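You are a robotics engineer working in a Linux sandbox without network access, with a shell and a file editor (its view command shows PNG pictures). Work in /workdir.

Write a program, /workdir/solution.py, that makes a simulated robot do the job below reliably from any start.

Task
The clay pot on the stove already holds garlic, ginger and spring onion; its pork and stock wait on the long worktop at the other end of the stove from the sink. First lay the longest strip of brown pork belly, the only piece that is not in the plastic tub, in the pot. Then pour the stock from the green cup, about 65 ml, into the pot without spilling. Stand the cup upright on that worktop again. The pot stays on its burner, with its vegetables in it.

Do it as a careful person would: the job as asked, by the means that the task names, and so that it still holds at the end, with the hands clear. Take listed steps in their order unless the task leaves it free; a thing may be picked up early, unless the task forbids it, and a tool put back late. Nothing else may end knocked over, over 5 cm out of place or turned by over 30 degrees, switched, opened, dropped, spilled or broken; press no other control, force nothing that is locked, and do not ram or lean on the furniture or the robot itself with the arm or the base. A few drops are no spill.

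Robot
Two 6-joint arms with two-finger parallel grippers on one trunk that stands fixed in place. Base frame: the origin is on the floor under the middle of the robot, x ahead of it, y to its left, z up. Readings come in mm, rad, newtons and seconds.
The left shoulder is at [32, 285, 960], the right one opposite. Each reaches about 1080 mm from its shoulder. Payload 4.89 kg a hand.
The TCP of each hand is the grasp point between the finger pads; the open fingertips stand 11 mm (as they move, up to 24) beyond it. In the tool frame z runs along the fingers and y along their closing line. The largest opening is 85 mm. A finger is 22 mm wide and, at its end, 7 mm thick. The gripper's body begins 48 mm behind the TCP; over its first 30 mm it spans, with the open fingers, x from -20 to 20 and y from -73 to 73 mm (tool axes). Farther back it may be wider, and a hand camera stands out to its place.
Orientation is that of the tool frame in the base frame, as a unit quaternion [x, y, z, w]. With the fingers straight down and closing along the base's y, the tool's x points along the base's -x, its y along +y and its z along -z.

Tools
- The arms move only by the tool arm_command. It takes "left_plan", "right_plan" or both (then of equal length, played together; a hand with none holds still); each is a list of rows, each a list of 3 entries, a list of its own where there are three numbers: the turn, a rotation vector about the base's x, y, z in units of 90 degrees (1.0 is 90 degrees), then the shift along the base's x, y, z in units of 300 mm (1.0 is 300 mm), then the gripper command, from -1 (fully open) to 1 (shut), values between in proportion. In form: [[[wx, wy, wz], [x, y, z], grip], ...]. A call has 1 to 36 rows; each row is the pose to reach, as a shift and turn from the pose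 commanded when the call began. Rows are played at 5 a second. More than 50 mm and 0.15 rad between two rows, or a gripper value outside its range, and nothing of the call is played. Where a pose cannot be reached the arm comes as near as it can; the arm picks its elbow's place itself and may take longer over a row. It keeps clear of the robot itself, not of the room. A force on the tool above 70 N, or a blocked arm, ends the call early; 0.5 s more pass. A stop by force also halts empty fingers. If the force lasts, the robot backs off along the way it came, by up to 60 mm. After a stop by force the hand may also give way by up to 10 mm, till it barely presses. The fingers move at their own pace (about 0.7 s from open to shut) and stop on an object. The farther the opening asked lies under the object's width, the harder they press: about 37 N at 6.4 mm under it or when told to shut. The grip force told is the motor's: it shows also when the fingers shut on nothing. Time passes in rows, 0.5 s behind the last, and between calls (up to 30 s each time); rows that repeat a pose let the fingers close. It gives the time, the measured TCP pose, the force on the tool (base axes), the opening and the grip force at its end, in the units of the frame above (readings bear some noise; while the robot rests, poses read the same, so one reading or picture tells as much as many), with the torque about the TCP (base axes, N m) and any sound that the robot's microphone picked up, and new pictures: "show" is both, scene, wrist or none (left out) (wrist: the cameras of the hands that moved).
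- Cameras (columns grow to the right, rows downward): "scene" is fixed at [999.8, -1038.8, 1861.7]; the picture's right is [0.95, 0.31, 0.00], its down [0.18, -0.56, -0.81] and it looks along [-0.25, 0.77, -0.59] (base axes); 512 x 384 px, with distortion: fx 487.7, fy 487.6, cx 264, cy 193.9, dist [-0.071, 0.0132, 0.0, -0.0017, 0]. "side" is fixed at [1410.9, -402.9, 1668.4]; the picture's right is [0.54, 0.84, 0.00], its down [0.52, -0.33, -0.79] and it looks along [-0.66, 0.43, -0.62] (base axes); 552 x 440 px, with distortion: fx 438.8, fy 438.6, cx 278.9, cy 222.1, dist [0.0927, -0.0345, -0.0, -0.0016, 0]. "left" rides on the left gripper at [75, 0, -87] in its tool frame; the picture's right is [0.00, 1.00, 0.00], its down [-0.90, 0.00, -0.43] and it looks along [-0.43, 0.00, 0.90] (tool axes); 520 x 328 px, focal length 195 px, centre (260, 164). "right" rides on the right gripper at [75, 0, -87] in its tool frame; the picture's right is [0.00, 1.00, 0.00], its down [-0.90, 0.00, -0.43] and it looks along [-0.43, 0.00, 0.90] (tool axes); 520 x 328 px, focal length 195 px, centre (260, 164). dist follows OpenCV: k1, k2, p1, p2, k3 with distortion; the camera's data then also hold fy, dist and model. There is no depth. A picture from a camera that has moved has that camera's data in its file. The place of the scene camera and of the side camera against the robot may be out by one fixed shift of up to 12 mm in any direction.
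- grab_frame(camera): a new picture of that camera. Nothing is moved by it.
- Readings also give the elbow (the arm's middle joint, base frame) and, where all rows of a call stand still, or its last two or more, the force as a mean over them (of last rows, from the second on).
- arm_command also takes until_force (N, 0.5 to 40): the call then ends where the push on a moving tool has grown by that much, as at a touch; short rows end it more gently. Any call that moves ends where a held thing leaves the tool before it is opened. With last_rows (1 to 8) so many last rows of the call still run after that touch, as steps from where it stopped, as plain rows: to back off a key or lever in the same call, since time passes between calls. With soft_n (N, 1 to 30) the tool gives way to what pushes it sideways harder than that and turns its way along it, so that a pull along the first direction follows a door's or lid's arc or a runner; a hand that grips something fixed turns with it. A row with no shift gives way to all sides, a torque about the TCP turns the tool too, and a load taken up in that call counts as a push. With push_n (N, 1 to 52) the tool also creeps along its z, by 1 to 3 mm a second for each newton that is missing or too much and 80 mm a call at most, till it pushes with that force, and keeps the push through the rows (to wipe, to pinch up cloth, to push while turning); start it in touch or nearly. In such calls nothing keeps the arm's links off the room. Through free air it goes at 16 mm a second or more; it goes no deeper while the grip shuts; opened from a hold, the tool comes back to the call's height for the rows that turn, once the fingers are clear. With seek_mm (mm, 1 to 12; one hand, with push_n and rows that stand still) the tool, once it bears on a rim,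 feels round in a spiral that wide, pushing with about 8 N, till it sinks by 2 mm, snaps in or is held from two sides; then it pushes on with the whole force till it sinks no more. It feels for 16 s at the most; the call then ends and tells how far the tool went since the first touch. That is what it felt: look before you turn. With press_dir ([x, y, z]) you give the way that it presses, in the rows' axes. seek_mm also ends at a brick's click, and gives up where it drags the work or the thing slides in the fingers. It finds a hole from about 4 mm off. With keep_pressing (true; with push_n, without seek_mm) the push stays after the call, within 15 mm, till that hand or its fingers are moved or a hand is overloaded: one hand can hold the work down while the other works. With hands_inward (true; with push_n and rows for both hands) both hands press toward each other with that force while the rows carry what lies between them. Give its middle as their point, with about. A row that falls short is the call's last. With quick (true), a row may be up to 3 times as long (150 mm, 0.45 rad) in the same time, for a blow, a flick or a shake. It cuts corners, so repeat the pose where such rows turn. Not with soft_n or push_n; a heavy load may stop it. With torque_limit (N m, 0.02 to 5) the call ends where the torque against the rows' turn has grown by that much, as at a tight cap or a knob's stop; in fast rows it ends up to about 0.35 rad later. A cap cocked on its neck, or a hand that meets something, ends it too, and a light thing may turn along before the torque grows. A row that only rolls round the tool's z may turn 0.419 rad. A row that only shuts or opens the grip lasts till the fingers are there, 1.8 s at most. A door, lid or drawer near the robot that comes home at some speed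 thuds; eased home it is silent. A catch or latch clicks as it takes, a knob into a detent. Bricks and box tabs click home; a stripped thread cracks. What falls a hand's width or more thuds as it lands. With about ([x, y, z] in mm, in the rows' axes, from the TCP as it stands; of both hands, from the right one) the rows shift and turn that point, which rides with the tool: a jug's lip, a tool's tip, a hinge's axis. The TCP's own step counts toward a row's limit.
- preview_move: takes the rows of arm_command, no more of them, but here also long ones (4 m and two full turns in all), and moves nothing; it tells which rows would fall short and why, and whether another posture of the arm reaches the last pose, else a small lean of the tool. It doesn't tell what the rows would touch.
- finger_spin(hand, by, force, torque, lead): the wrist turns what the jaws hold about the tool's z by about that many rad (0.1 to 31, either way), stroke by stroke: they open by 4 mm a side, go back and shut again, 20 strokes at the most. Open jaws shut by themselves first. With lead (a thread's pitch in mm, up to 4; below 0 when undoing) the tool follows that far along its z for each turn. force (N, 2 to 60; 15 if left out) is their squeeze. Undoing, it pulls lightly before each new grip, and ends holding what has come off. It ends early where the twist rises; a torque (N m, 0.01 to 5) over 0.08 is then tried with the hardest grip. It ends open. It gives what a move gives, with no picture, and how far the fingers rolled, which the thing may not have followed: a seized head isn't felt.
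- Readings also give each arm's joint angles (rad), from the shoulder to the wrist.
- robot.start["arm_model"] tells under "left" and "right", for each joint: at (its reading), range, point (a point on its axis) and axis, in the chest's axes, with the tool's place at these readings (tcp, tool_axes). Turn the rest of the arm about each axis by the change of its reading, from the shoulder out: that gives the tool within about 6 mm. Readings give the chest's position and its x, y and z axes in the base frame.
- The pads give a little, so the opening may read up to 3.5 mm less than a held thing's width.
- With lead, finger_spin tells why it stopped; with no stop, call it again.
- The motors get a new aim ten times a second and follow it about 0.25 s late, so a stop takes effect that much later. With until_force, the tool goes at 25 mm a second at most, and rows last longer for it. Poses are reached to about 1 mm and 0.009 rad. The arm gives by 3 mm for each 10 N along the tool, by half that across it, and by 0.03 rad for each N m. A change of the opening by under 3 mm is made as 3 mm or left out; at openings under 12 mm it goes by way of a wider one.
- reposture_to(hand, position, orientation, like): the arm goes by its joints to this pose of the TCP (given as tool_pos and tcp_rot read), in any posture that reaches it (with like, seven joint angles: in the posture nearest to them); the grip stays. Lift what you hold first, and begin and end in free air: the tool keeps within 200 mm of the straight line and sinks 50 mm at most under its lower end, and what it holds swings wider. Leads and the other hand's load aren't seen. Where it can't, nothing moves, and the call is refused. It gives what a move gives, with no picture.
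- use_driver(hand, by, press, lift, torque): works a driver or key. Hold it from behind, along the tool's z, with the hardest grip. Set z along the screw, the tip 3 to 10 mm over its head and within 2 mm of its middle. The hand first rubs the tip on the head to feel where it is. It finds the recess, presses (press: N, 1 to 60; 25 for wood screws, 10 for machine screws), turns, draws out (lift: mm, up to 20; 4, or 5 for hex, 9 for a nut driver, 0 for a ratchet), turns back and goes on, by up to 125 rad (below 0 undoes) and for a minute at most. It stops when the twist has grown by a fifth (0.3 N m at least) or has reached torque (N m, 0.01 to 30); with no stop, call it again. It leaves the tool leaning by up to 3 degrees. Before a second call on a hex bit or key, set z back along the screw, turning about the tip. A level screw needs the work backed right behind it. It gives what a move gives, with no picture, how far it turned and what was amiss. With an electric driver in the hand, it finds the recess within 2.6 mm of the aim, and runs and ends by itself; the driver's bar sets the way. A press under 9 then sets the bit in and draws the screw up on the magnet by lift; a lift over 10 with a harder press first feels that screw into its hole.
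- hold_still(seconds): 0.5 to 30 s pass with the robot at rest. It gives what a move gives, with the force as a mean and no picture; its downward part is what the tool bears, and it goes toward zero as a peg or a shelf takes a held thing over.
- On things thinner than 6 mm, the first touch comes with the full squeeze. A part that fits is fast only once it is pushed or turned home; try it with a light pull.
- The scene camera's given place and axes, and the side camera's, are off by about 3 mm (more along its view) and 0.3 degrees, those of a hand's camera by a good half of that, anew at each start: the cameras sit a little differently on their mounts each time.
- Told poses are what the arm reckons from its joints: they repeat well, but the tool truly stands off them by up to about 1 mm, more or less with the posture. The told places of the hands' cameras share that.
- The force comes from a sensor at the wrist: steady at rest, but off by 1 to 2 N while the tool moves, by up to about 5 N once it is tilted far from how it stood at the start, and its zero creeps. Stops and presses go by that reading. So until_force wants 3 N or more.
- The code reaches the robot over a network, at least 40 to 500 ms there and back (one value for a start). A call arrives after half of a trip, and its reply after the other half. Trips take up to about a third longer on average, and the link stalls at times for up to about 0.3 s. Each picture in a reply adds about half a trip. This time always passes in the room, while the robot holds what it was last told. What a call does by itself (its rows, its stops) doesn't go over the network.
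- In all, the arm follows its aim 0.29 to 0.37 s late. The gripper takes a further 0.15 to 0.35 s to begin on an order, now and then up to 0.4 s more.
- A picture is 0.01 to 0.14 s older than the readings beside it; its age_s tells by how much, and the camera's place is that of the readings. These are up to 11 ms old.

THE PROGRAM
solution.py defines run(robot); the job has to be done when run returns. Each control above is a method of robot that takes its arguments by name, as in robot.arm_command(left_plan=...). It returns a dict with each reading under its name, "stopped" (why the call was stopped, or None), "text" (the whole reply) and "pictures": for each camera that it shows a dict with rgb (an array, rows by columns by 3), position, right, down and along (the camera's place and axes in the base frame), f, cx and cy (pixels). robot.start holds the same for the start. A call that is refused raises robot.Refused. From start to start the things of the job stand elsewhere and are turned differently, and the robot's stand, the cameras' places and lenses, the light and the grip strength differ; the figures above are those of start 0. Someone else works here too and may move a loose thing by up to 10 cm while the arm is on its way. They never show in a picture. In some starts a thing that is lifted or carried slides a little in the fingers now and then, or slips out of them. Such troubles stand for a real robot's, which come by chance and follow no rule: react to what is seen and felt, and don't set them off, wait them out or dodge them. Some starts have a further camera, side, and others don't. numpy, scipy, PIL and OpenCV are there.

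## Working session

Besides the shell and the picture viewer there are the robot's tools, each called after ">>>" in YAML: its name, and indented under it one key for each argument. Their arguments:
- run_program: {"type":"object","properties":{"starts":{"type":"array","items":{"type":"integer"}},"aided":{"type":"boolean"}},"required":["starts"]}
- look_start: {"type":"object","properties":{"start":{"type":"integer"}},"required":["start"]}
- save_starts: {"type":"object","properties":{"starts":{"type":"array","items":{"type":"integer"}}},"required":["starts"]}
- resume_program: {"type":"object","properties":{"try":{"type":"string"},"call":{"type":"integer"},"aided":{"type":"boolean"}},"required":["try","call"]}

Start 0 reads:
time: 0.0
left_tool_pos: [427.0, 206.5, 1240.0]
left_tcp_rot: [0.0, 1.0, 0.0, 0.0]
left_wrist_force: [0.0, 0.0, 0.0]
left_torque: [0.0, 0.0, 0.0]
left_grip_width: 85.1
left_gripper_force: 0.2
left_joint angles: [0.206, -0.178, 0.0, 1.482, 1.304, 1.571, 0.204]
left_elbow: [-15.1, 428.0, 1378.2]
right_tool_pos: [376.3, -94.5, 1239.9]
right_tcp_rot: [0.0, 1.0, 0.0, 0.0]
right_wrist_force: [0.0, 0.0, 0.0]
right_torque: [0.0, 0.0, 0.0]
right_grip_width: 85.1
right_gripper_force: 0.3
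right_joint angles: [0.501, -0.106, 0.0, 1.421, 1.314, 1.571, 0.499]
right_elbow: [16.9, -436.1, 1383.1]
chest position: [0.1, -0.1, 960.0]
chest axes: [[1.0, 0.0, 0.0], [0.0, 1.0, 0.0], [0.0, 0.0, 1.0]]
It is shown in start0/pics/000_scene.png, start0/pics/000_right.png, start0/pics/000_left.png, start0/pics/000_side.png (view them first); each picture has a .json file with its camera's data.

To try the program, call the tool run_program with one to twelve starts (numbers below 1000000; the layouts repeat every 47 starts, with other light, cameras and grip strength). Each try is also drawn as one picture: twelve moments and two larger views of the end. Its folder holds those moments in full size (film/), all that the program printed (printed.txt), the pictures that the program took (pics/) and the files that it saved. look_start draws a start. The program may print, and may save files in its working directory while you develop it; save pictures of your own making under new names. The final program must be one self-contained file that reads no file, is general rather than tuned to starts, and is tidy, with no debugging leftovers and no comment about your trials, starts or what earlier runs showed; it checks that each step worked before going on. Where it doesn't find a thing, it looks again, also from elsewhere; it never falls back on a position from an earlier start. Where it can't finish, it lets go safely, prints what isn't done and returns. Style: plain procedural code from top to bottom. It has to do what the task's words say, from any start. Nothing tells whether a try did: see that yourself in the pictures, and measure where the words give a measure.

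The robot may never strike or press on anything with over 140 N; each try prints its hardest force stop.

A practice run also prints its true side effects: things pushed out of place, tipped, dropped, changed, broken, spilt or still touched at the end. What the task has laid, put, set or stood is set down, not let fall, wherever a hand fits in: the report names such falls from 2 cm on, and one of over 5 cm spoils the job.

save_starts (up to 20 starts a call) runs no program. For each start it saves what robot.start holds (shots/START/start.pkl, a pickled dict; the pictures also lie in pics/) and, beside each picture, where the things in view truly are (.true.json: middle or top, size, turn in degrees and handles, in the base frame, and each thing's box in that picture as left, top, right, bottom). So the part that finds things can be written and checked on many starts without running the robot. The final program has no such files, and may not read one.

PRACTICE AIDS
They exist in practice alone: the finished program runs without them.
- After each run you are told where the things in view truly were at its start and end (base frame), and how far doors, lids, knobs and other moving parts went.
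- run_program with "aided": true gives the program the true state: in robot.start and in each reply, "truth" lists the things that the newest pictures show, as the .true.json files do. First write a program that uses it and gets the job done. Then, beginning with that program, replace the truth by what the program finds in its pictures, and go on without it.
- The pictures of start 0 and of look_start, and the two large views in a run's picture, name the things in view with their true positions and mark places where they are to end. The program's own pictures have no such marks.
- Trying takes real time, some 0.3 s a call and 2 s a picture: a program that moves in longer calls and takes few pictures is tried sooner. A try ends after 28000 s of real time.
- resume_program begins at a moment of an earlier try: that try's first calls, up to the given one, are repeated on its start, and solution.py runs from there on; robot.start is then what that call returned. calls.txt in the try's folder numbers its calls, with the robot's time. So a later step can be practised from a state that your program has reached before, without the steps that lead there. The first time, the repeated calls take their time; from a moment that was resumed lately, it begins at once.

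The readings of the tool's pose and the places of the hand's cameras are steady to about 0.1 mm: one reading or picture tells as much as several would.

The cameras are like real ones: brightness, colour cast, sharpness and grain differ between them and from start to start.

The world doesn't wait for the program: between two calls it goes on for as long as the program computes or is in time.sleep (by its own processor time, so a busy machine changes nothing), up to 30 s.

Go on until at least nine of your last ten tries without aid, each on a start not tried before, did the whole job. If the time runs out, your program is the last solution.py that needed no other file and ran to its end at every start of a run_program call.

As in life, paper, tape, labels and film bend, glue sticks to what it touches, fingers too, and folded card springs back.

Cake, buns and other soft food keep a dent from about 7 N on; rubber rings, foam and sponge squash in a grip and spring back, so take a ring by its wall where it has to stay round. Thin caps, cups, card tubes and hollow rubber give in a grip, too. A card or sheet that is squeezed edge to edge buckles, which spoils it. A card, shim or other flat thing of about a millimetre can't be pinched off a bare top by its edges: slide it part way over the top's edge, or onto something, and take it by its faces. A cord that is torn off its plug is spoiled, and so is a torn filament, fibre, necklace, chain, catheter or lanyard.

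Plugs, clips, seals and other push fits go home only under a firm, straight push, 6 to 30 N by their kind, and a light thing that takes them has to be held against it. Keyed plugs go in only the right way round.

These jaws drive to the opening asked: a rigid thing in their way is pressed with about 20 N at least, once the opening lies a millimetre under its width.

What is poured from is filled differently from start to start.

```bash
cd /workdir; ls -laR . | head -50; cat start0/pics/*.json | head -150; nproc; python3 -V
```

```text
.:
total 16
drwxr-xr-x  4 agent agent 4096 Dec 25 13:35 .
drwxr-xr-x 22 root  root  4096 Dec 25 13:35 ..
drwxr-xr-x  2 agent agent 4096 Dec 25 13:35 pics
drwxr-xr-x  3 agent agent 4096 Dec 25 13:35 start0

./pics:
total 8
drwxr-xr-x 2 agent agent 4096 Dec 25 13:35 .
drwxr-xr-x 4 agent agent 4096 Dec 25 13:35 ..

./start0:
total 12
drwxr-xr-x 3 agent agent 4096 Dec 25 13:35 .
drwxr-xr-x 4 agent agent 4096 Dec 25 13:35 ..
drwxr-xr-x 2 agent agent 4096 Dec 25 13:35 pics

./start0/pics:
total 1220
drwxr-xr-x 2 agent agent   4096 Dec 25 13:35 .
drwxr-xr-x 3 agent agent   4096 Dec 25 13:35 ..
-rw-r--r-- 1 agent agent    191 Jan  1  1970 000_left.json
-rw-r--r-- 1 agent agent 268789 Jan  1  1970 000_left.png
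-rw-r--r-- 1 agent agent    193 Jan  1  1970 000_right.json
-rw-r--r-- 1 agent agent 270517 Jan  1  1970 000_right.png
-rw-r--r-- 1 agent agent    271 Jan  1  1970 000_scene.json
-rw-r--r-- 1 agent agent 323818 Jan  1  1970 000_scene.png
-rw-r--r-- 1 agent agent    273 Jan  1  1970 000_side.json
-rw-r--r-- 1 agent agent 350239 Jan  1  1970 000_side.png
{"position": [351.5, 207.1, 1328.0], "right": [-0.0005, 1.0, -0.0], "down": [0.9021, 0.0004, 0.4314], "along": [0.4314, 0.0002, -0.9021], "f": 195.0, "cx": 260.0, "cy": 164.0, "age_s": 0.019}{"position": [301.0, -94.7, 1328.1], "right": [-0.0009, 1.0, 0.0001], "down": [0.9023, 0.0009, 0.4313], "along": [0.4313, 0.0005, -0.9023], "f": 195.0, "cx": 260.0, "cy": 164.0, "age_s": 0.032}{"position": [999.8, -1038.8, 1861.7], "right": [0.9498, 0.3129, 0.0], "down": [0.1837, -0.5576, -0.8096], "along": [-0.2533, 0.7689, -0.587], "f": 487.7, "cx": 264.0, "cy": 193.9, "fy": 487.6, "dist": [-0.071, 0.0132, 0.0, -0.0017, 0], "model": "radial", "age_s": 0.099}{"position": [1410.9, -402.9, 1668.4], "right": [0.5431, 0.8397, 0.0], "down": [0.5172, -0.3345, -0.7878], "along": [-0.6615, 0.4278, -0.616], "f": 438.8, "cx": 278.9, "cy": 222.1, "fy": 438.6, "dist": [0.0927, -0.0345, -0.0, -0.0016, 0], "model": "radial", "age_s": 0.081}2
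Python 3.13.15
```

View /workdir/start0/pics/000_scene.png

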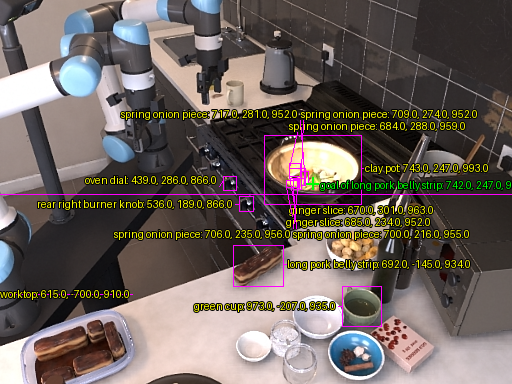

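View /workdir/start0/pics/000_side.png

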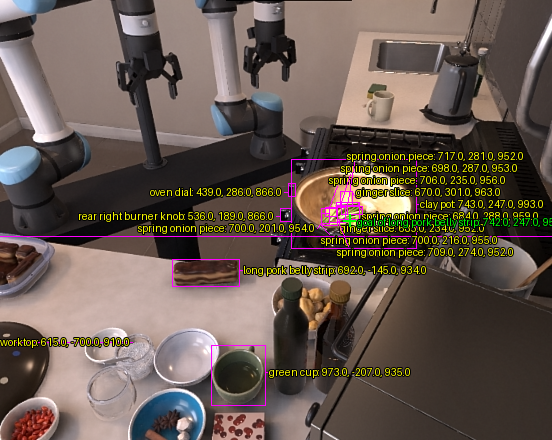

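View /workdir/start0/pics/000_left.png

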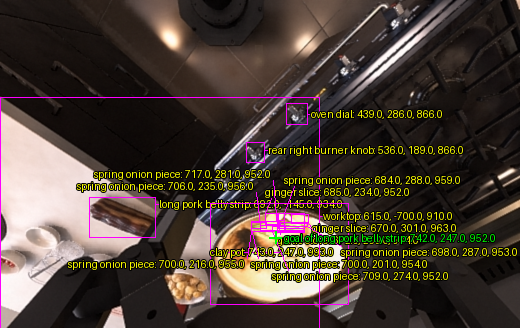

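View /workdir/start0/pics/000_right.png

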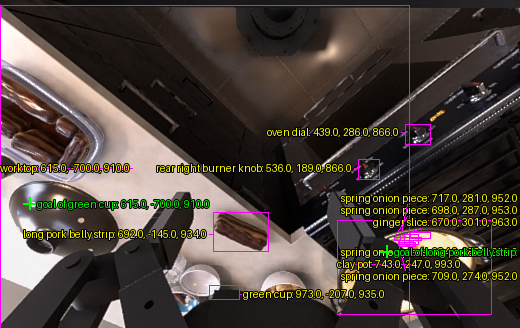

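>>> save_starts:
  starts: [0,1,2,3,4,5,6,7,8,9,10,11,12,13,14,15,16,17,18,19]

```text
shots/0: start.pkl, pics/000_scene.true.json, pics/000_right.true.json, pics/000_left.true.json, pics/000_side.true.json
shots/1: start.pkl, pics/000_scene.true.json, pics/000_right.true.json, pics/000_left.true.json, pics/000_side.true.json
shots/2: start.pkl, pics/000_scene.true.json, pics/000_right.true.json, pics/000_left.true.json, pics/000_side.true.json
shots/3: start.pkl, pics/000_scene.true.json, pics/000_right.true.json, pics/000_left.true.json, pics/000_side.true.json
shots/4: start.pkl, pics/000_scene.true.json, pics/000_right.true.json, pics/000_left.true.json, pics/000_side.true.json
shots/5: start.pkl, pics/000_scene.true.json, pics/000_right.true.json, pics/000_left.true.json, pics/000_side.true.json
shots/6: start.pkl, pics/000_scene.true.json, pics/000_right.true.json, pics/000_left.true.json, pics/000_side.true.json
shots/7: start.pkl, pics/000_scene.true.json, pics/000_right.true.json, pics/000_left.true.json, pics/000_side.true.json
shots/8: start.pkl, pics/000_scene.true.json, pics/000_right.true.json, pics/000_left.true.json, pics/000_side.true.json
shots/9: start.pkl, pics/000_scene.true.json, pics/000_right.true.json, pics/000_left.true.json, pics/000_side.true.json
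shots/10: start.pkl, pics/000_scene.true.json, pics/000_right.true.json, pics/000_left.true.json, pics/000_side.true.json
shots/11: start.pkl, pics/000_scene.true.json, pics/000_right.true.json, pics/000_left.true.json, pics/000_side.true.json
shots/12: start.pkl, pics/000_scene.true.json, pics/000_right.true.json, pics/000_left.true.json, pics/000_side.true.json
shots/13: start.pkl, pics/000_scene.true.json, pics/000_right.true.json, pics/000_left.true.json, pics/000_side.true.json
shots/14: start.pkl, pics/000_scene.true.json, pics/000_right.true.json, pics/000_left.true.json, pics/000_side.true.json
shots/15: start.pkl, pics/000_scene.true.json, pics/000_right.true.json, pics/000_left.true.json, pics/000_side.true.json
shots/16: start.pkl, pics/000_scene.true.json, pics/000_right.true.json, pics/000_left.true.json, pics/000_side.true.json
shots/17: start.pkl, pics/000_scene.true.json, pics/000_right.true.json, pics/000_left.true.json, pics/000_side.true.json
shots/18: start.pkl, pics/000_scene.true.json, pics/000_right.true.json, pics/000_left.true.json, pics/000_side.true.json
shots/19: start.pkl, pics/000_scene.true.json, pics/000_right.true.json, pics/000_left.true.json, pics/000_side.true.json
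```

>>> save_starts:
  starts: [20,21,22,23,24,25,26,27,28,29,30,31,32,33,34,35,36,37,38,39]

```text
shots/20: start.pkl, pics/000_scene.true.json, pics/000_right.true.json, pics/000_left.true.json, pics/000_side.true.json
shots/21: start.pkl, pics/000_scene.true.json, pics/000_right.true.json, pics/000_left.true.json, pics/000_side.true.json
shots/22: start.pkl, pics/000_scene.true.json, pics/000_right.true.json, pics/000_left.true.json, pics/000_side.true.json
shots/23: start.pkl, pics/000_scene.true.json, pics/000_right.true.json, pics/000_left.true.json, pics/000_side.true.json
shots/24: start.pkl, pics/000_scene.true.json, pics/000_right.true.json, pics/000_left.true.json, pics/000_side.true.json
shots/25: start.pkl, pics/000_scene.true.json, pics/000_right.true.json, pics/000_left.true.json, pics/000_side.true.json
shots/26: start.pkl, pics/000_scene.true.json, pics/000_right.true.json, pics/000_left.true.json, pics/000_side.true.json
shots/27: start.pkl, pics/000_scene.true.json, pics/000_right.true.json, pics/000_left.true.json, pics/000_side.true.json
shots/28: start.pkl, pics/000_scene.true.json, pics/000_right.true.json, pics/000_left.true.json, pics/000_side.true.json
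shots/29: start.pkl, pics/000_scene.true.json, pics/000_right.true.json, pics/000_left.true.json, pics/000_side.true.json
shots/30: start.pkl, pics/000_scene.true.json, pics/000_right.true.json, pics/000_left.true.json, pics/000_side.true.json
shots/31: start.pkl, pics/000_scene.true.json, pics/000_right.true.json, pics/000_left.true.json, pics/000_side.true.json
shots/32: start.pkl, pics/000_scene.true.json, pics/000_right.true.json, pics/000_left.true.json, pics/000_side.true.json
shots/33: start.pkl, pics/000_scene.true.json, pics/000_right.true.json, pics/000_left.true.json, pics/000_side.true.json
shots/34: start.pkl, pics/000_scene.true.json, pics/000_right.true.json, pics/000_left.true.json, pics/000_side.true.json
shots/35: start.pkl, pics/000_scene.true.json, pics/000_right.true.json, pics/000_left.true.json, pics/000_side.true.json
shots/36: start.pkl, pics/000_scene.true.json, pics/000_right.true.json, pics/000_left.true.json, pics/000_side.true.json
shots/37: start.pkl, pics/000_scene.true.json, pics/000_right.true.json, pics/000_left.true.json, pics/000_side.true.json
shots/38: start.pkl, pics/000_scene.true.json, pics/000_right.true.json, pics/000_left.true.json, pics/000_side.true.json
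shots/39: start.pkl, pics/000_scene.true.json, pics/000_right.true.json, pics/000_left.true.json, pics/000_side.true.json
```

```bash
cd /workdir; ls -R shots/0; cat shots/0/pics/000_scene.true.json; echo; cat shots/0/pics/000_right.true.json; python3 -c "
import pickle
d=pickle.load(open('shots/0/start.pkl','rb'))
for k,v in d.items():
    if k=='pictures':
        for c,p in v.items(): print(c,{a:(b if a!='rgb' else b.shape) for a,b in p.items()})
    else: print(k,':',v)
"; pip list 2>/dev/null
```

```text
shots/0:
pics
start.pkl

shots/0/pics:
000_left.json
000_left.png
000_left.true.json
000_right.json
000_right.png
000_right.true.json
000_scene.json
000_scene.png
000_scene.true.json
000_side.json
000_side.png
000_side.true.json
{"time_s": 0.0, "things": [{"name": "long pork belly strip", "centre": [692.0, -145.0, 934.0], "size": [150.0, 42.0, 48.0], "yaw": 60.0, "tilt": 1, "foot_top_z": [908.0, 959.0], "box": [233, 245, 283, 286]}, {"name": "clay pot", "centre": [743.0, 247.0, 993.0], "size": [310.0, 350.0, 109.0], "yaw": -135.0, "tilt": 0, "foot_top_z": [938.0, 1047.0], "handles": [[860.0, 134.0, 1034.0], [639.0, 373.0, 1034.0]], "box": [264, 135, 361, 204]}, {"name": "green cup", "centre": [973.0, -207.0, 935.0], "size": [118.0, 94.0, 51.0], "yaw": 127.0, "tilt": 0, "foot_top_z": [910.0, 961.0], "box": [342, 286, 381, 326]}, {"name": "worktop", "top": [615.0, -700.0, 910.0], "size": [1660.0, 740.0], "yaw": -135.0, "box": [-3, 194, 530, 392]}, {"name": "ginger slice", "centre": [670.0, 301.0, 963.0], "size": [31.0, 49.0, 4.0], "yaw": -146.0, "tilt": 28, "foot_top_z": [949.0, 976.0], "box": [289, 163, 300, 176]}, {"name": "garlic clove", "centre": [672.0, 256.0, 954.0], "size": [25.0, 13.0, 10.0], "yaw": 156.0, "tilt": 10, "foot_top_z": [947.0, 960.0]}, {"name":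 "oven dial", "centre": [439.0, 286.0, 866.0], "handles": [[431.0, 278.0, 866.0]], "moves": "turns", "axis": [-0.71, -0.71, 0.0], "pivot": [448.0, 296.0, 866.0], "now": 0.0, "shut_open": [0.0, 270.0], "box": [223, 176, 236, 190]}, {"name": "ginger slice", "centre": [685.0, 234.0, 952.0], "size": [37.0, 36.0, 4.0], "yaw": -135.0, "tilt": 3, "foot_top_z": [948.0, 955.0], "box": [286, 180, 298, 187]}, {"name": "spring onion piece", "centre": [684.0, 288.0, 959.0], "size": [60.0, 10.0, 8.0], "yaw": 50.0, "tilt": 30, "foot_top_z": [949.0, 968.0], "box": [289, 168, 305, 178]}, {"name": "rear right burner knob", "centre": [536.0, 189.0, 866.0], "handles": [[528.0, 181.0, 866.0]], "moves": "turns", "axis": [-0.71, -0.71, 0.0], "pivot": [545.0, 199.0, 866.0], "now": 0.0, "shut_open": [0.0, 270.0], "box": [239, 196, 253, 211]}, {"name": "spring onion piece", "centre": [700.0, 201.0, 954.0], "size": [39.0, 7.0, 6.0], "yaw": -68.0, "tilt": 8, "foot_top_z": [949.0, 959.0]}, {"name": "spring onion piece", "centre": [700.0, 216.0, 955.0], "size": [71.0, 13.0, 6.0], "yaw": -62.0, "tilt": 7, "foot_top_z": [948.0, 962.0], "box": [293, 179, 299, 189]}, {"name": "spring onion piece", "centre": [706.0, 235.0, 956.0], "size": [65.0, 11.0, 8.0], "yaw": 106.0, "tilt": 9, "foot_top_z": [947.0, 964.0], "box": [297, 176, 301, 189]}, {"name": "spring onion piece", "centre": [698.0, 287.0, 953.0], "size": [68.0, 12.0, 7.0], "yaw": -86.0, "tilt": 8, "foot_top_z": [947.0, 959.0]}, {"name": "spring onion piece", "centre": [709.0, 274.0, 952.0], "size": [82.0, 9.0, 6.0], "yaw": 100.0, "tilt": 1, "foot_top_z": [949.0, 955.0], "box": [301, 171, 305, 185]}, {"name": "spring onion piece", "centre": [717.0, 281.0, 952.0], "size": [70.0, 9.0, 7.0], "yaw": 97.0, "tilt": 2, "foot_top_z": [948.0, 957.0], "box":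 [304, 171, 308, 184]}]}
{"time_s": 0.0, "things": [{"name": "long pork belly strip", "centre": [692.0, -145.0, 934.0], "size": [150.0, 42.0, 48.0], "yaw": 60.0, "tilt": 1, "foot_top_z": [908.0, 959.0], "box": [213, 212, 268, 251]}, {"name": "clay pot", "centre": [743.0, 247.0, 993.0], "size": [310.0, 350.0, 109.0], "yaw": -135.0, "tilt": 0, "foot_top_z": [938.0, 1047.0], "handles": [[860.0, 134.0, 1034.0], [639.0, 373.0, 1034.0]], "box": [337, 220, 491, 314]}, {"name": "green cup", "centre": [973.0, -207.0, 935.0], "size": [118.0, 94.0, 51.0], "yaw": 127.0, "tilt": 0, "foot_top_z": [910.0, 961.0], "box": [209, 285, 239, 299]}, {"name": "worktop", "top": [615.0, -700.0, 910.0], "size": [1660.0, 740.0], "yaw": -135.0, "box": [0, 5, 409, 328]}, {"name": "ginger slice", "centre": [670.0, 301.0, 963.0], "size": [31.0, 49.0, 4.0], "yaw": -146.0, "tilt": 28, "foot_top_z": [949.0, 976.0], "box": [410, 232, 430, 238]}, {"name": "garlic clove", "centre": [672.0, 256.0, 954.0], "size": [25.0, 13.0, 10.0], "yaw": 156.0, "tilt": 10, "foot_top_z": [947.0, 960.0]}, {"name": "oven dial", "centre": [439.0, 286.0, 866.0], "handles": [[431.0, 278.0, 866.0]], "moves": "turns", "axis": [-0.71, -0.71, 0.0], "pivot": [448.0, 296.0, 866.0], "now": 0.0, "shut_open": [0.0, 270.0], "box": [405, 124, 430, 144]}, {"name": "ginger slice", "centre": [685.0, 234.0, 952.0], "size": [37.0, 36.0, 4.0], "yaw": -135.0, "tilt": 3, "foot_top_z": [948.0, 955.0]}, {"name": "spring onion piece", "centre": [684.0, 288.0, 959.0], "size": [60.0, 10.0, 8.0], "yaw": 50.0, "tilt": 30, "foot_top_z": [949.0, 968.0], "box": [404, 234, 418, 244]}, {"name": "rear right burner knob", "centre": [536.0, 189.0, 866.0], "handles": [[528.0, 181.0, 866.0]], "moves": "turns", "axis": [-0.71, -0.71, 0.0], "pivot": [545.0, 199.0, 866.0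], "now": 0.0, "shut_open": [0.0, 270.0], "box": [358, 159, 379, 179]}, {"name": "spring onion piece", "centre": [700.0, 201.0, 954.0], "size": [39.0, 7.0, 6.0], "yaw": -68.0, "tilt": 8, "foot_top_z": [949.0, 959.0]}, {"name": "spring onion piece", "centre": [700.0, 216.0, 955.0], "size": [71.0, 13.0, 6.0], "yaw": -62.0, "tilt": 7, "foot_top_z": [948.0, 962.0]}, {"name": "spring onion piece", "centre": [706.0, 235.0, 956.0], "size": [65.0, 11.0, 8.0], "yaw": 106.0, "tilt": 9, "foot_top_z": [947.0, 964.0]}, {"name": "spring onion piece", "centre": [698.0, 287.0, 953.0], "size": [68.0, 12.0, 7.0], "yaw": -86.0, "tilt": 8, "foot_top_z": [947.0, 959.0], "box": [394, 237, 421, 240]}, {"name": "spring onion piece", "centre": [709.0, 274.0, 952.0], "size": [82.0, 9.0, 6.0], "yaw": 100.0, "tilt": 1, "foot_top_z": [949.0, 955.0], "box": [398, 240, 413, 244]}, {"name": "spring onion piece", "centre": [717.0, 281.0, 952.0], "size": [70.0, 9.0, 7.0], "yaw": 97.0, "tilt": 2, "foot_top_z": [948.0, 957.0], "box": [399, 242, 415, 246]}]}stopped : None
text : time: 0.0
left_tool_pos: [427.0, 206.5, 1240.0]
left_tcp_rot: [0.0, 1.0, 0.0, 0.0]
left_wrist_force: [0.0, 0.0, 0.0]
left_torque: [0.0, 0.0, 0.0]
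left_grip_width: 85.1
left_gripper_force: 0.2
left_joint angles: [0.206, -0.178, 0.0, 1.482, 1.304, 1.571, 0.204]
left_elbow: [-15.1, 428.0, 1378.2]
right_tool_pos: [376.3, -94.5, 1239.9]
right_tcp_rot: [0.0, 1.0, 0.0, 0.0]
right_wrist_force: [0.0, 0.0, 0.0]
right_torque: [0.0, 0.0, 0.0]
right_grip_width: 85.1
right_gripper_force: 0.3
right_joint angles: [0.501, -0.106, 0.0, 1.421, 1.314, 1.571, 0.499]
right_elbow: [16.9, -436.1, 1383.1]
chest position: [0.1, -0.1, 960.0]
chest axes: [[1.0, 0.0, 0.0], [0.0, 1.0, 0.0], [0.0, 0.0, 1.0]]
time : 0.0
left_tool_pos : [427.0, 206.5, 1240.0]
left_tcp_rot : [0.0, 1.0, 0.0, 0.0]
left_wrist_force : [0.0, 0.0, 0.0]
left_torque : [0.0, 0.0, 0.0]
left_grip_width : 85.1
left_gripper_force : 0.2
left_joint angles : [0.206, -0.178, 0.0, 1.482, 1.304, 1.571, 0.204]
left_elbow : [-15.1, 428.0, 1378.2]
right_tool_pos : [376.3, -94.5, 1239.9]
right_tcp_rot : [0.0, 1.0, 0.0, 0.0]
right_wrist_force : [0.0, 0.0, 0.0]
right_torque : [0.0, 0.0, 0.0]
right_grip_width : 85.1
right_gripper_force : 0.3
right_joint angles : [0.501, -0.106, 0.0, 1.421, 1.314, 1.571, 0.499]
right_elbow : [16.9, -436.1, 1383.1]
chest position : [0.1, -0.1, 960.0]
chest axes : [[1.0, 0.0, 0.0], [0.0, 1.0, 0.0], [0.0, 0.0, 1.0]]
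scene {'position': array([  999.8, -1038.8,  1861.7]), 'right': array([0.9498, 0.3129, 0.    ]), 'down': array([ 0.1837, -0.5576, -0.8096]), 'along': array([-0.2533,  0.7689, -0.587 ]), 'f': 487.7, 'cx': 264.0, 'cy': 193.9, 'fy': 487.6, 'dist': array([-0.071 ,  0.0132,  0.    , -0.0017,  0.    ]), 'model': 'radial', 'age_s': 0.099, 'rgb': (384, 512, 3)}
right {'position': array([ 301. ,  -94.7, 1328.1]), 'right': array([-9.e-04,  1.e+00,  1.e-04]), 'down': array([9.023e-01, 9.000e-04, 4.313e-01]), 'along': array([ 4.313e-01,  5.000e-04, -9.023e-01]), 'f': 195.0, 'cx': 260.0, 'cy': 164.0, 'age_s': 0.032, 'rgb': (328, 520, 3)}
left {'position': array([ 351.5,  207.1, 1328. ]), 'right': array([-5.e-04,  1.e+00, -0.e+00]), 'down': array([9.021e-01, 4.000e-04, 4.314e-01]), 'along': array([ 4.314e-01,  2.000e-04, -9.021e-01]), 'f': 195.0, 'cx': 260.0, 'cy': 164.0, 'age_s': 0.019, 'rgb': (328, 520, 3)}
side {'position': array([1410.9, -402.9, 1668.4]), 'right': array([0.5431, 0.8397, 0.    ]), 'down': array([ 0.5172, -0.3345, -0.7878]), 'along': array([-0.6615,  0.4278, -0.616 ]), 'f': 438.8, 'cx': 278.9, 'cy': 222.1, 'fy': 438.6, 'dist': array([ 0.0927, -0.0345, -0.    , -0.0016,  0.    ]), 'model': 'radial', 'age_s': 0.081, 'rgb': (440, 552, 3)}
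arm_model : {'left': {'at': [0.20508, -0.1782, 0.0, 1.48091, 1.30324, 1.57062, 0.2049], 'range': [[-2.96706, 2.96706], [-1.65806, 1.95477], [0.0, 0.0], [0.03491, 2.86234], [-1.15192, 4.76475], [-2.96706, 2.96706], [-3.05433, 3.05433]], 'point': [[60.0, 420.0, 0.0], [31.9, 284.9, 0.0], [31.9, 284.9, 0.0], [-15.2, 428.5, 418.3], [354.9, 351.5, 522.1], [329.1, 227.2, 522.1], [427.0, 206.8, 422.1]], 'axis': [[0.0, 0.0, -1.0], [0.2037, 0.979, 0.0], [0.0, 0.0, 0.0], [0.2037, 0.979, 0.0], [-0.2037, -0.979, 0.0], [0.979, -0.2037, 0.0004], [-0.0004, 0.0003, 1.0]], 'slides': [False, False, False, False, False, False, False], 'tcp': [427.1, 206.7, 280.1], 'tool_axes': [[-1.0, 0.0001, -0.0004], [0.0001, 1.0, -0.0003], [0.0004, -0.0003, -1.0]]}, 'right': {'at': [0.50021, -0.10716, 0.0, 1.42122, 1.31406, 1.57132, 0.50004], 'range': [[-2.96706, 2.96706], [-1.65806, 1.95477], [0.0, 0.0], [0.03491, 2.86234], [-1.15192, 4.76475], [-2.96706, 2.96706], [-3.05433, 3.05433]], 'point': [[60.0, -420.0, 0.0], [-6.2, -298.9, 0.0], [-6.2, -298.9, 0.0], [16.8, -435.7, 422.6], [349.5, -253.8, 522.1], [288.5, -142.4, 522.1], [376.3, -94.4, 422.1]], 'axis': [[0.0, 0.0, 1.0], [-0.4796, 0.8775, 0.0], [0.0, 0.0, 0.0], [-0.4796, 0.8775, 0.0], [0.4796, -0.8775, 0.0], [-0.8775, -0.4796, -0.0001], [0.0003, -0.0003, -1.0]], 'slides': [False, False, False, False, False, False, False], 'tcp': [376.4, -94.5, 280.1], 'tool_axes': [[-1.0, -0.0003, -0.0003], [-0.0003, 1.0, -0.0003], [0.0003, -0.0003, -1.0]]}}
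```

>>> save_starts:
  starts: [40,41,42,43,44,45,46,47,48,49,50,51,52,53,54,55,56,57,58,59]

```text
shots/40: start.pkl, pics/000_scene.true.json, pics/000_right.true.json, pics/000_left.true.json, pics/000_side.true.json
shots/41: start.pkl, pics/000_scene.true.json, pics/000_right.true.json, pics/000_left.true.json, pics/000_side.true.json
shots/42: start.pkl, pics/000_scene.true.json, pics/000_right.true.json, pics/000_left.true.json, pics/000_side.true.json
shots/43: start.pkl, pics/000_scene.true.json, pics/000_right.true.json, pics/000_left.true.json, pics/000_side.true.json
shots/44: start.pkl, pics/000_scene.true.json, pics/000_right.true.json, pics/000_left.true.json, pics/000_side.true.json
shots/45: start.pkl, pics/000_scene.true.json, pics/000_right.true.json, pics/000_left.true.json, pics/000_side.true.json
shots/46: start.pkl, pics/000_scene.true.json, pics/000_right.true.json, pics/000_left.true.json, pics/000_side.true.json
shots/47: start.pkl, pics/000_scene.true.json, pics/000_right.true.json, pics/000_left.true.json, pics/000_side.true.json
shots/48: start.pkl, pics/000_scene.true.json, pics/000_right.true.json, pics/000_left.true.json, pics/000_side.true.json
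shots/49: start.pkl, pics/000_scene.true.json, pics/000_right.true.json, pics/000_left.true.json, pics/000_side.true.json
shots/50: start.pkl, pics/000_scene.true.json, pics/000_right.true.json, pics/000_left.true.json, pics/000_side.true.json
shots/51: start.pkl, pics/000_scene.true.json, pics/000_right.true.json, pics/000_left.true.json, pics/000_side.true.json
shots/52: start.pkl, pics/000_scene.true.json, pics/000_right.true.json, pics/000_left.true.json, pics/000_side.true.json
shots/53: start.pkl, pics/000_scene.true.json, pics/000_right.true.json, pics/000_left.true.json, pics/000_side.true.json
shots/54: start.pkl, pics/000_scene.true.json, pics/000_right.true.json, pics/000_left.true.json, pics/000_side.true.json
shots/55: start.pkl, pics/000_scene.true.json, pics/000_right.true.json, pics/000_left.true.json, pics/000_side.true.json
shots/56: start.pkl, pics/000_scene.true.json, pics/000_right.true.json, pics/000_left.true.json, pics/000_side.true.json
shots/57: start.pkl, pics/000_scene.true.json, pics/000_right.true.json, pics/000_left.true.json, pics/000_side.true.json
shots/58: start.pkl, pics/000_scene.true.json, pics/000_right.true.json, pics/000_left.true.json, pics/000_side.true.json
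shots/59: start.pkl, pics/000_scene.true.json, pics/000_right.true.json, pics/000_left.true.json, pics/000_side.true.json
```

```bash
cd /workdir; mkdir -p dev; cat > dev/ld.py <<'E'
import pickle,json,glob,os,numpy as np
def start(n): return pickle.load(open(f'/workdir/shots/{n}/start.pkl','rb'))
def truth(n):
    T={}
    for f in glob.glob(f'/workdir/shots/{n}/pics/*.true.json'):
        for t in json.load(open(f))['things']:
            T.setdefault(t['name'],t)
    return T
E
cd dev; python3 -c "
from ld import *
names=set()
for n in range(60):
    T=truth(n); s=start(n); names|=set(T)
    p,c,k,w=T['long pork belly strip'],T['green cup'],T['clay pot'],T['worktop']
    print(n,'pork',p['centre'],p['size'],p['yaw'],'cup',c['centre'],c['size'],c['yaw'],'pot',k['centre'],k['size'],k['yaw'],'top',w['top'],w['yaw'], 'side' in s['pictures'])
print(names)
" | sed 's/\.0//g'; python3 -c "import cv2,scipy,numpy;print(cv2.__version__,scipy.__version__,numpy.__version__)"; python3 -c "import matplotlib"; python3 -c "import sklearn"; python3 -c "import torch"; python3 -c "import mujoco"
```

```text
0 pork [692, -145, 934] [150, 42, 48] 60 cup [973, -207, 935] [118, 94, 51] 127 pot [743, 247, 993] [310, 350, 109] -135 top [615, -700, 910] -135 True
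1 pork [821, -167, 934] [150, 42, 48] -153 cup [1044, -136, 935] [118, 94, 51] 127 pot [813, 318, 993] [310, 350, 109] -135 top [686, -629, 910] -135 True
2 pork [660, -260, 934] [150, 42, 48] 91 cup [973, -207, 935] [118, 94, 51] 127 pot [742, 248, 993] [310, 350, 109] -135 top [615, -700, 910] -135 True
3 pork [722, -249, 934] [150, 42, 48] -41 cup [1008, -171, 935] [118, 94, 51] 127 pot [778, 283, 993] [310, 350, 109] -135 top [651, -665, 910] -135 True
4 pork [676, -230, 934] [150, 42, 48] -48 cup [1008, -171, 935] [118, 94, 51] 127 pot [778, 283, 993] [310, 350, 109] -135 top [651, -665, 910] -135 True
5 pork [841, -72, 934] [150, 42, 48] 158 cup [1044, -136, 935] [118, 94, 51] 127 pot [813, 318, 993] [310, 350, 109] -135 top [686, -629, 910] -135 True
6 pork [781, -126, 934] [150, 42, 48] 78 cup [1008, -171, 935] [118, 94, 51] 127 pot [778, 283, 993] [310, 350, 109] -135 top [651, -665, 910] -135 True
7 pork [739, -215, 934] [150, 42, 48] 140 cup [783, -95, 935] [118, 94, 51] 51 pot [743, 247, 993] [310, 350, 109] -135 top [615, -700, 910] -135 True
8 pork [797, -126, 934] [150, 42, 48] 1 cup [973, -207, 935] [118, 94, 51] 127 pot [742, 248, 993] [310, 350, 109] -135 top [615, -700, 910] -135 True
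9 pork [695, -243, 934] [150, 42, 48] -45 cup [1008, -171, 935] [118, 94, 51] 127 pot [778, 283, 993] [310, 350, 109] -135 top [651, -665, 910] -135 True
10 pork [712, -154, 934] [150, 42, 48] 48 cup [1044, -136, 935] [118, 94, 51] 127 pot [813, 318, 993] [310, 350, 109] -135 top [686, -629, 910] -135 True
11 pork [712, -321, 934] [150, 42, 48] -129 cup [1044, -207, 935] [118, 94, 51] 127 pot [813, 247, 993] [310, 350, 109] -135 top [686, -700, 910] -135 True
12 pork [730, -190, 934] [150, 42, 48] 86 cup [973, -207, 935] [118, 94, 51] 127 pot [742, 248, 993] [310, 350, 109] -135 top [615, -700, 910] -135 True
13 pork [656, -289, 934] [150, 42, 48] -135 cup [796, -133, 935] [118, 94, 51] -177 pot [778, 283, 993] [310, 350, 109] -135 top [651, -665, 910] -135 True
14 pork [708, -200, 934] [150, 42, 48] -177 cup [1008, -242, 935] [118, 94, 51] 127 pot [778, 212, 993] [310, 350, 109] -135 top [651, -735, 910] -135 True
15 pork [772, -113, 934] [150, 42, 48] -122 cup [1044, -207, 935] [118, 94, 51] 127 pot [813, 247, 993] [310, 350, 109] -135 top [686, -700, 910] -135 True
16 pork [732, -234, 934] [150, 42, 48] -109 cup [1008, -171, 935] [118, 94, 51] 127 pot [778, 283, 993] [310, 350, 109] -135 top [651, -665, 910] -135 True
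17 pork [614, -237, 934] [150, 42, 48] 169 cup [1008, -171, 935] [118, 94, 51] 127 pot [778, 283, 993] [310, 350, 109] -135 top [651, -665, 910] -135 True
18 pork [729, -91, 934] [150, 42, 48] -143 cup [1008, -171, 935] [118, 94, 51] 127 pot [778, 283, 993] [310, 350, 109] -135 top [651, -665, 910] -135 True
19 pork [772, -100, 934] [150, 42, 48] -93 cup [1044, -136, 935] [118, 94, 51] 127 pot [813, 318, 993] [310, 350, 109] -135 top [686, -629, 910] -135 True
20 pork [607, -269, 934] [150, 42, 48] 159 cup [843, -134, 935] [118, 94, 51] 136 pot [742, 248, 993] [310, 350, 109] -135 top [615, -700, 910] -135 True
21 pork [678, -279, 934] [150, 42, 48] -103 cup [1044, -207, 935] [118, 94, 51] 127 pot [813, 248, 993] [310, 350, 109] -135 top [686, -700, 910] -135 True
22 pork [614, -244, 934] [150, 42, 48] 156 cup [1008, -171, 935] [118, 94, 51] 127 pot [778, 283, 993] [310, 350, 109] -135 top [651, -665, 910] -135 True
23 pork [778, -99, 934] [150, 42, 48] 74 cup [1008, -171, 935] [118, 94, 51] 127 pot [778, 283, 993] [310, 350, 109] -135 top [651, -665, 910] -135 True
24 pork [742, -112, 934] [150, 42, 48] -105 cup [1008, -171, 935] [118, 94, 51] 127 pot [778, 283, 993] [310, 350, 109] -135 top [651, -665, 910] -135 True
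25 pork [686, -197, 934] [150, 42, 48] -46 cup [831, -100, 935] [118, 94, 51] 80 pot [778, 283, 993] [310, 350, 109] -135 top [651, -665, 910] -135 True
26 pork [748, -174, 934] [150, 42, 48] 43 cup [1008, -171, 935] [118, 94, 51] 127 pot [778, 283, 993] [310, 350, 109] -135 top [651, -665, 910] -135 True
27 pork [780, -177, 934] [150, 42, 48] 154 cup [1008, -242, 935] [118, 94, 51] 127 pot [778, 212, 993] [310, 350, 109] -135 top [651, -735, 910] -135 True
28 pork [772, -125, 934] [150, 42, 48] 22 cup [1044, -136, 935] [118, 94, 51] 127 pot [813, 318, 993] [310, 350, 109] -135 top [686, -629, 910] -135 True
29 pork [717, -98, 934] [150, 42, 48] -134 cup [1008, -171, 935] [118, 94, 51] 127 pot [778, 283, 993] [310, 350, 109] -135 top [651, -665, 910] -135 True
30 pork [795, -182, 934] [150, 42, 48] 76 cup [1008, -171, 935] [118, 94, 51] 127 pot [778, 283, 993] [310, 350, 109] -135 top [651, -665, 910] -135 True
31 pork [768, -128, 934] [150, 42, 48] 127 cup [973, -207, 935] [118, 94, 51] 127 pot [742, 248, 993] [310, 350, 109] -135 top [615, -700, 910] -135 True
32 pork [679, -293, 934] [150, 42, 48] 18 cup [1008, -242, 935] [118, 94, 51] 127 pot [778, 212, 993] [310, 350, 109] -135 top [651, -735, 910] -135 True
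33 pork [624, -318, 934] [150, 42, 48] 4 cup [1008, -171, 935] [118, 94, 51] 127 pot [778, 283, 993] [310, 350, 109] -135 top [651, -665, 910] -135 True
34 pork [708, -231, 934] [150, 42, 48] 80 cup [1008, -171, 935] [118, 94, 51] 127 pot [778, 283, 993] [310, 350, 109] -135 top [651, -665, 910] -135 True
35 pork [710, -243, 934] [150, 42, 48] 156 cup [1008, -171, 935] [118, 94, 51] 127 pot [778, 283, 993] [310, 350, 109] -135 top [651, -665, 910] -135 True
36 pork [876, -50, 934] [150, 42, 48] 127 cup [1044, -136, 935] [118, 94, 51] 127 pot [813, 318, 993] [310, 350, 109] -135 top [686, -629, 910] -135 True
37 pork [743, -298, 934] [150, 42, 48] -95 cup [1044, -207, 935] [118, 94, 51] 127 pot [813, 248, 993] [310, 350, 109] -135 top [686, -700, 910] -135 True
38 pork [639, -244, 934] [150, 42, 48] 67 cup [973, -207, 935] [118, 94, 51] 127 pot [742, 248, 993] [310, 350, 109] -135 top [615, -700, 910] -135 True
39 pork [658, -337, 934] [150, 42, 48] 37 cup [973, -207, 935] [118, 94, 51] 127 pot [742, 248, 993] [310, 350, 109] -135 top [615, -700, 910] -135 True
40 pork [601, -237, 934] [150, 42, 48] 8 cup [973, -207, 935] [118, 94, 51] 127 pot [742, 248, 993] [310, 350, 109] -135 top [615, -700, 910] -135 True
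41 pork [750, -198, 934] [150, 42, 48] -85 cup [1044, -136, 935] [118, 94, 51] 127 pot [813, 318, 993] [310, 350, 109] -135 top [686, -629, 910] -135 True
42 pork [756, -125, 934] [150, 42, 48] 43 cup [1008, -171, 935] [118, 94, 51] 127 pot [778, 283, 993] [310, 350, 109] -135 top [651, -665, 910] -135 True
43 pork [755, -162, 934] [150, 42, 48] 80 cup [1008, -171, 935] [118, 94, 51] 127 pot [778, 283, 993] [310, 350, 109] -135 top [651, -665, 910] -135 True
44 pork [651, -346, 934] [150, 42, 48] 32 cup [822, -80, 935] [118, 94, 51] -35 pot [778, 283, 993] [310, 350, 109] -135 top [651, -665, 910] -135 True
45 pork [650, -247, 934] [150, 42, 48] -175 cup [1008, -171, 935] [118, 94, 51] 127 pot [778, 283, 993] [310, 350, 109] -135 top [651, -665, 910] -135 True
46 pork [814, -195, 934] [150, 42, 48] 50 cup [1044, -136, 935] [118, 94, 51] 127 pot [813, 318, 993] [310, 350, 109] -135 top [686, -629, 910] -135 True
47 pork [692, -145, 934] [150, 42, 48] 60 cup [973, -207, 935] [118, 94, 51] 127 pot [743, 247, 993] [310, 350, 109] -135 top [615, -700, 910] -135 True
48 pork [821, -167, 934] [150, 42, 48] -153 cup [1044, -136, 935] [118, 94, 51] 127 pot [813, 318, 993] [310, 350, 109] -135 top [686, -629, 910] -135 True
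49 pork [660, -260, 934] [150, 42, 48] 91 cup [973, -207, 935] [118, 94, 51] 127 pot [742, 248, 993] [310, 350, 109] -135 top [615, -700, 910] -135 True
50 pork [722, -249, 934] [150, 42, 48] -41 cup [1008, -171, 935] [118, 94, 51] 127 pot [778, 283, 993] [310, 350, 109] -135 top [651, -665, 910] -135 True
51 pork [676, -230, 934] [150, 42, 48] -48 cup [1008, -171, 935] [118, 94, 51] 127 pot [778, 283, 993] [310, 350, 109] -135 top [651, -665, 910] -135 True
52 pork [841, -71, 934] [150, 42, 48] 158 cup [1044, -136, 935] [118, 94, 51] 127 pot [813, 318, 993] [310, 350, 109] -135 top [686, -629, 910] -135 True
53 pork [781, -126, 934] [150, 42, 48] 78 cup [1008, -171, 935] [118, 94, 51] 127 pot [778, 283, 993] [310, 350, 109] -135 top [651, -665, 910] -135 True
54 pork [739, -215, 934] [150, 42, 48] 140 cup [783, -95, 935] [118, 94, 51] 51 pot [742, 248, 993] [310, 350, 109] -135 top [615, -700, 910] -135 True
55 pork [797, -126, 934] [150, 42, 48] 1 cup [973, -207, 935] [118, 94, 51] 127 pot [742, 248, 993] [310, 350, 109] -135 top [615, -700, 910] -135 True
56 pork [695, -243, 934] [150, 42, 48] -45 cup [1008, -171, 935] [118, 94, 51] 127 pot [778, 283, 993] [310, 350, 109] -135 top [651, -665, 910] -135 True
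57 pork [712, -154, 934] [150, 42, 48] 48 cup [1044, -136, 935] [118, 94, 51] 127 pot [813, 318, 993] [310, 350, 109] -135 top [686, -629, 910] -135 True
58 pork [712, -321, 934] [150, 42, 48] -129 cup [1044, -207, 935] [118, 94, 51] 127 pot [813, 247, 993] [310, 350, 109] -135 top [686, -700, 910] -135 True
59 pork [730, -190, 934] [150, 42, 48] 86 cup [973, -207, 935] [118, 94, 51] 127 pot [742, 248, 993] [310, 350, 109] -135 top [615, -700, 910] -135 True
{'red pork belly strip', 'short pork belly piece', 'garlic clove', 'rear left burner knob', 'narrow pork belly strip', 'front right burner knob', 'ginger slice', 'pork belly cube', 'worktop', 'dial', 'soy sauce bottle', 'kitchen scale', 'kitchen scale tare button', 'plastic tub', 'thick pork belly piece', 'rear right burner knob', 'green cup', 'clay pot', 'spring onion piece', 'kitchen timer', 'lid', 'long pork belly strip', 'oven dial'}
4.12.0 1.16.1 2.3.5Traceback (most recent call last):
  File "<string>", line 1, in <module>
    import matplotlib
ModuleNotFoundError: No module named 'matplotlib'
Traceback (most recent call last):
  File "<string>", line 1, in <module>
    import sklearn
ModuleNotFoundError: No module named 'sklearn'
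Traceback (most recent call last):
  File "<string>", line 1, in <module>
    import torch
ModuleNotFoundError: No module named 'torch'
```

```bash
cd /workdir/dev; cat >> ld.py <<'E'
import cv2
from PIL import Image
def sheet(ims,cols,path,scale=1,labels=None):
    ims=[cv2.resize(np.ascontiguousarray(i),None,fx=scale,fy=scale,interpolation=cv2.INTER_CUBIC if scale>1 else cv2.INTER_AREA) for i in ims]
    h=max(i.shape[0] for i in ims); w=max(i.shape[1] for i in ims)
    rows=(len(ims)+cols-1)//cols
    S=np.zeros((rows*h,cols*w,3),np.uint8)
    for k,i in enumerate(ims):
        if i.ndim==2: i=np.dstack([i]*3)
        i=np.ascontiguousarray(i)
        if labels is not None: cv2.putText(i,str(labels[k]),(4,16),0,0.55,(255,255,0),2)
        S[k//cols*h:k//cols*h+i.shape[0],k%cols*w:k%cols*w+i.shape[1]]=i
    Image.fromarray(S).save(path)
E
python3 -c "
from ld import *
s=start(0)['pictures']
sheet([s['scene']['rgb']],1,'/tmp/a.png',3)
sheet([s['side']['rgb']],1,'/tmp/b.png',2.6)
ns=[1,7,11,13,14,20,25,44,33]
sheet([start(n)['pictures']['scene']['rgb'] for n in ns],3,'/tmp/c.png',1,ns)
"
```

```text
(no output)
```

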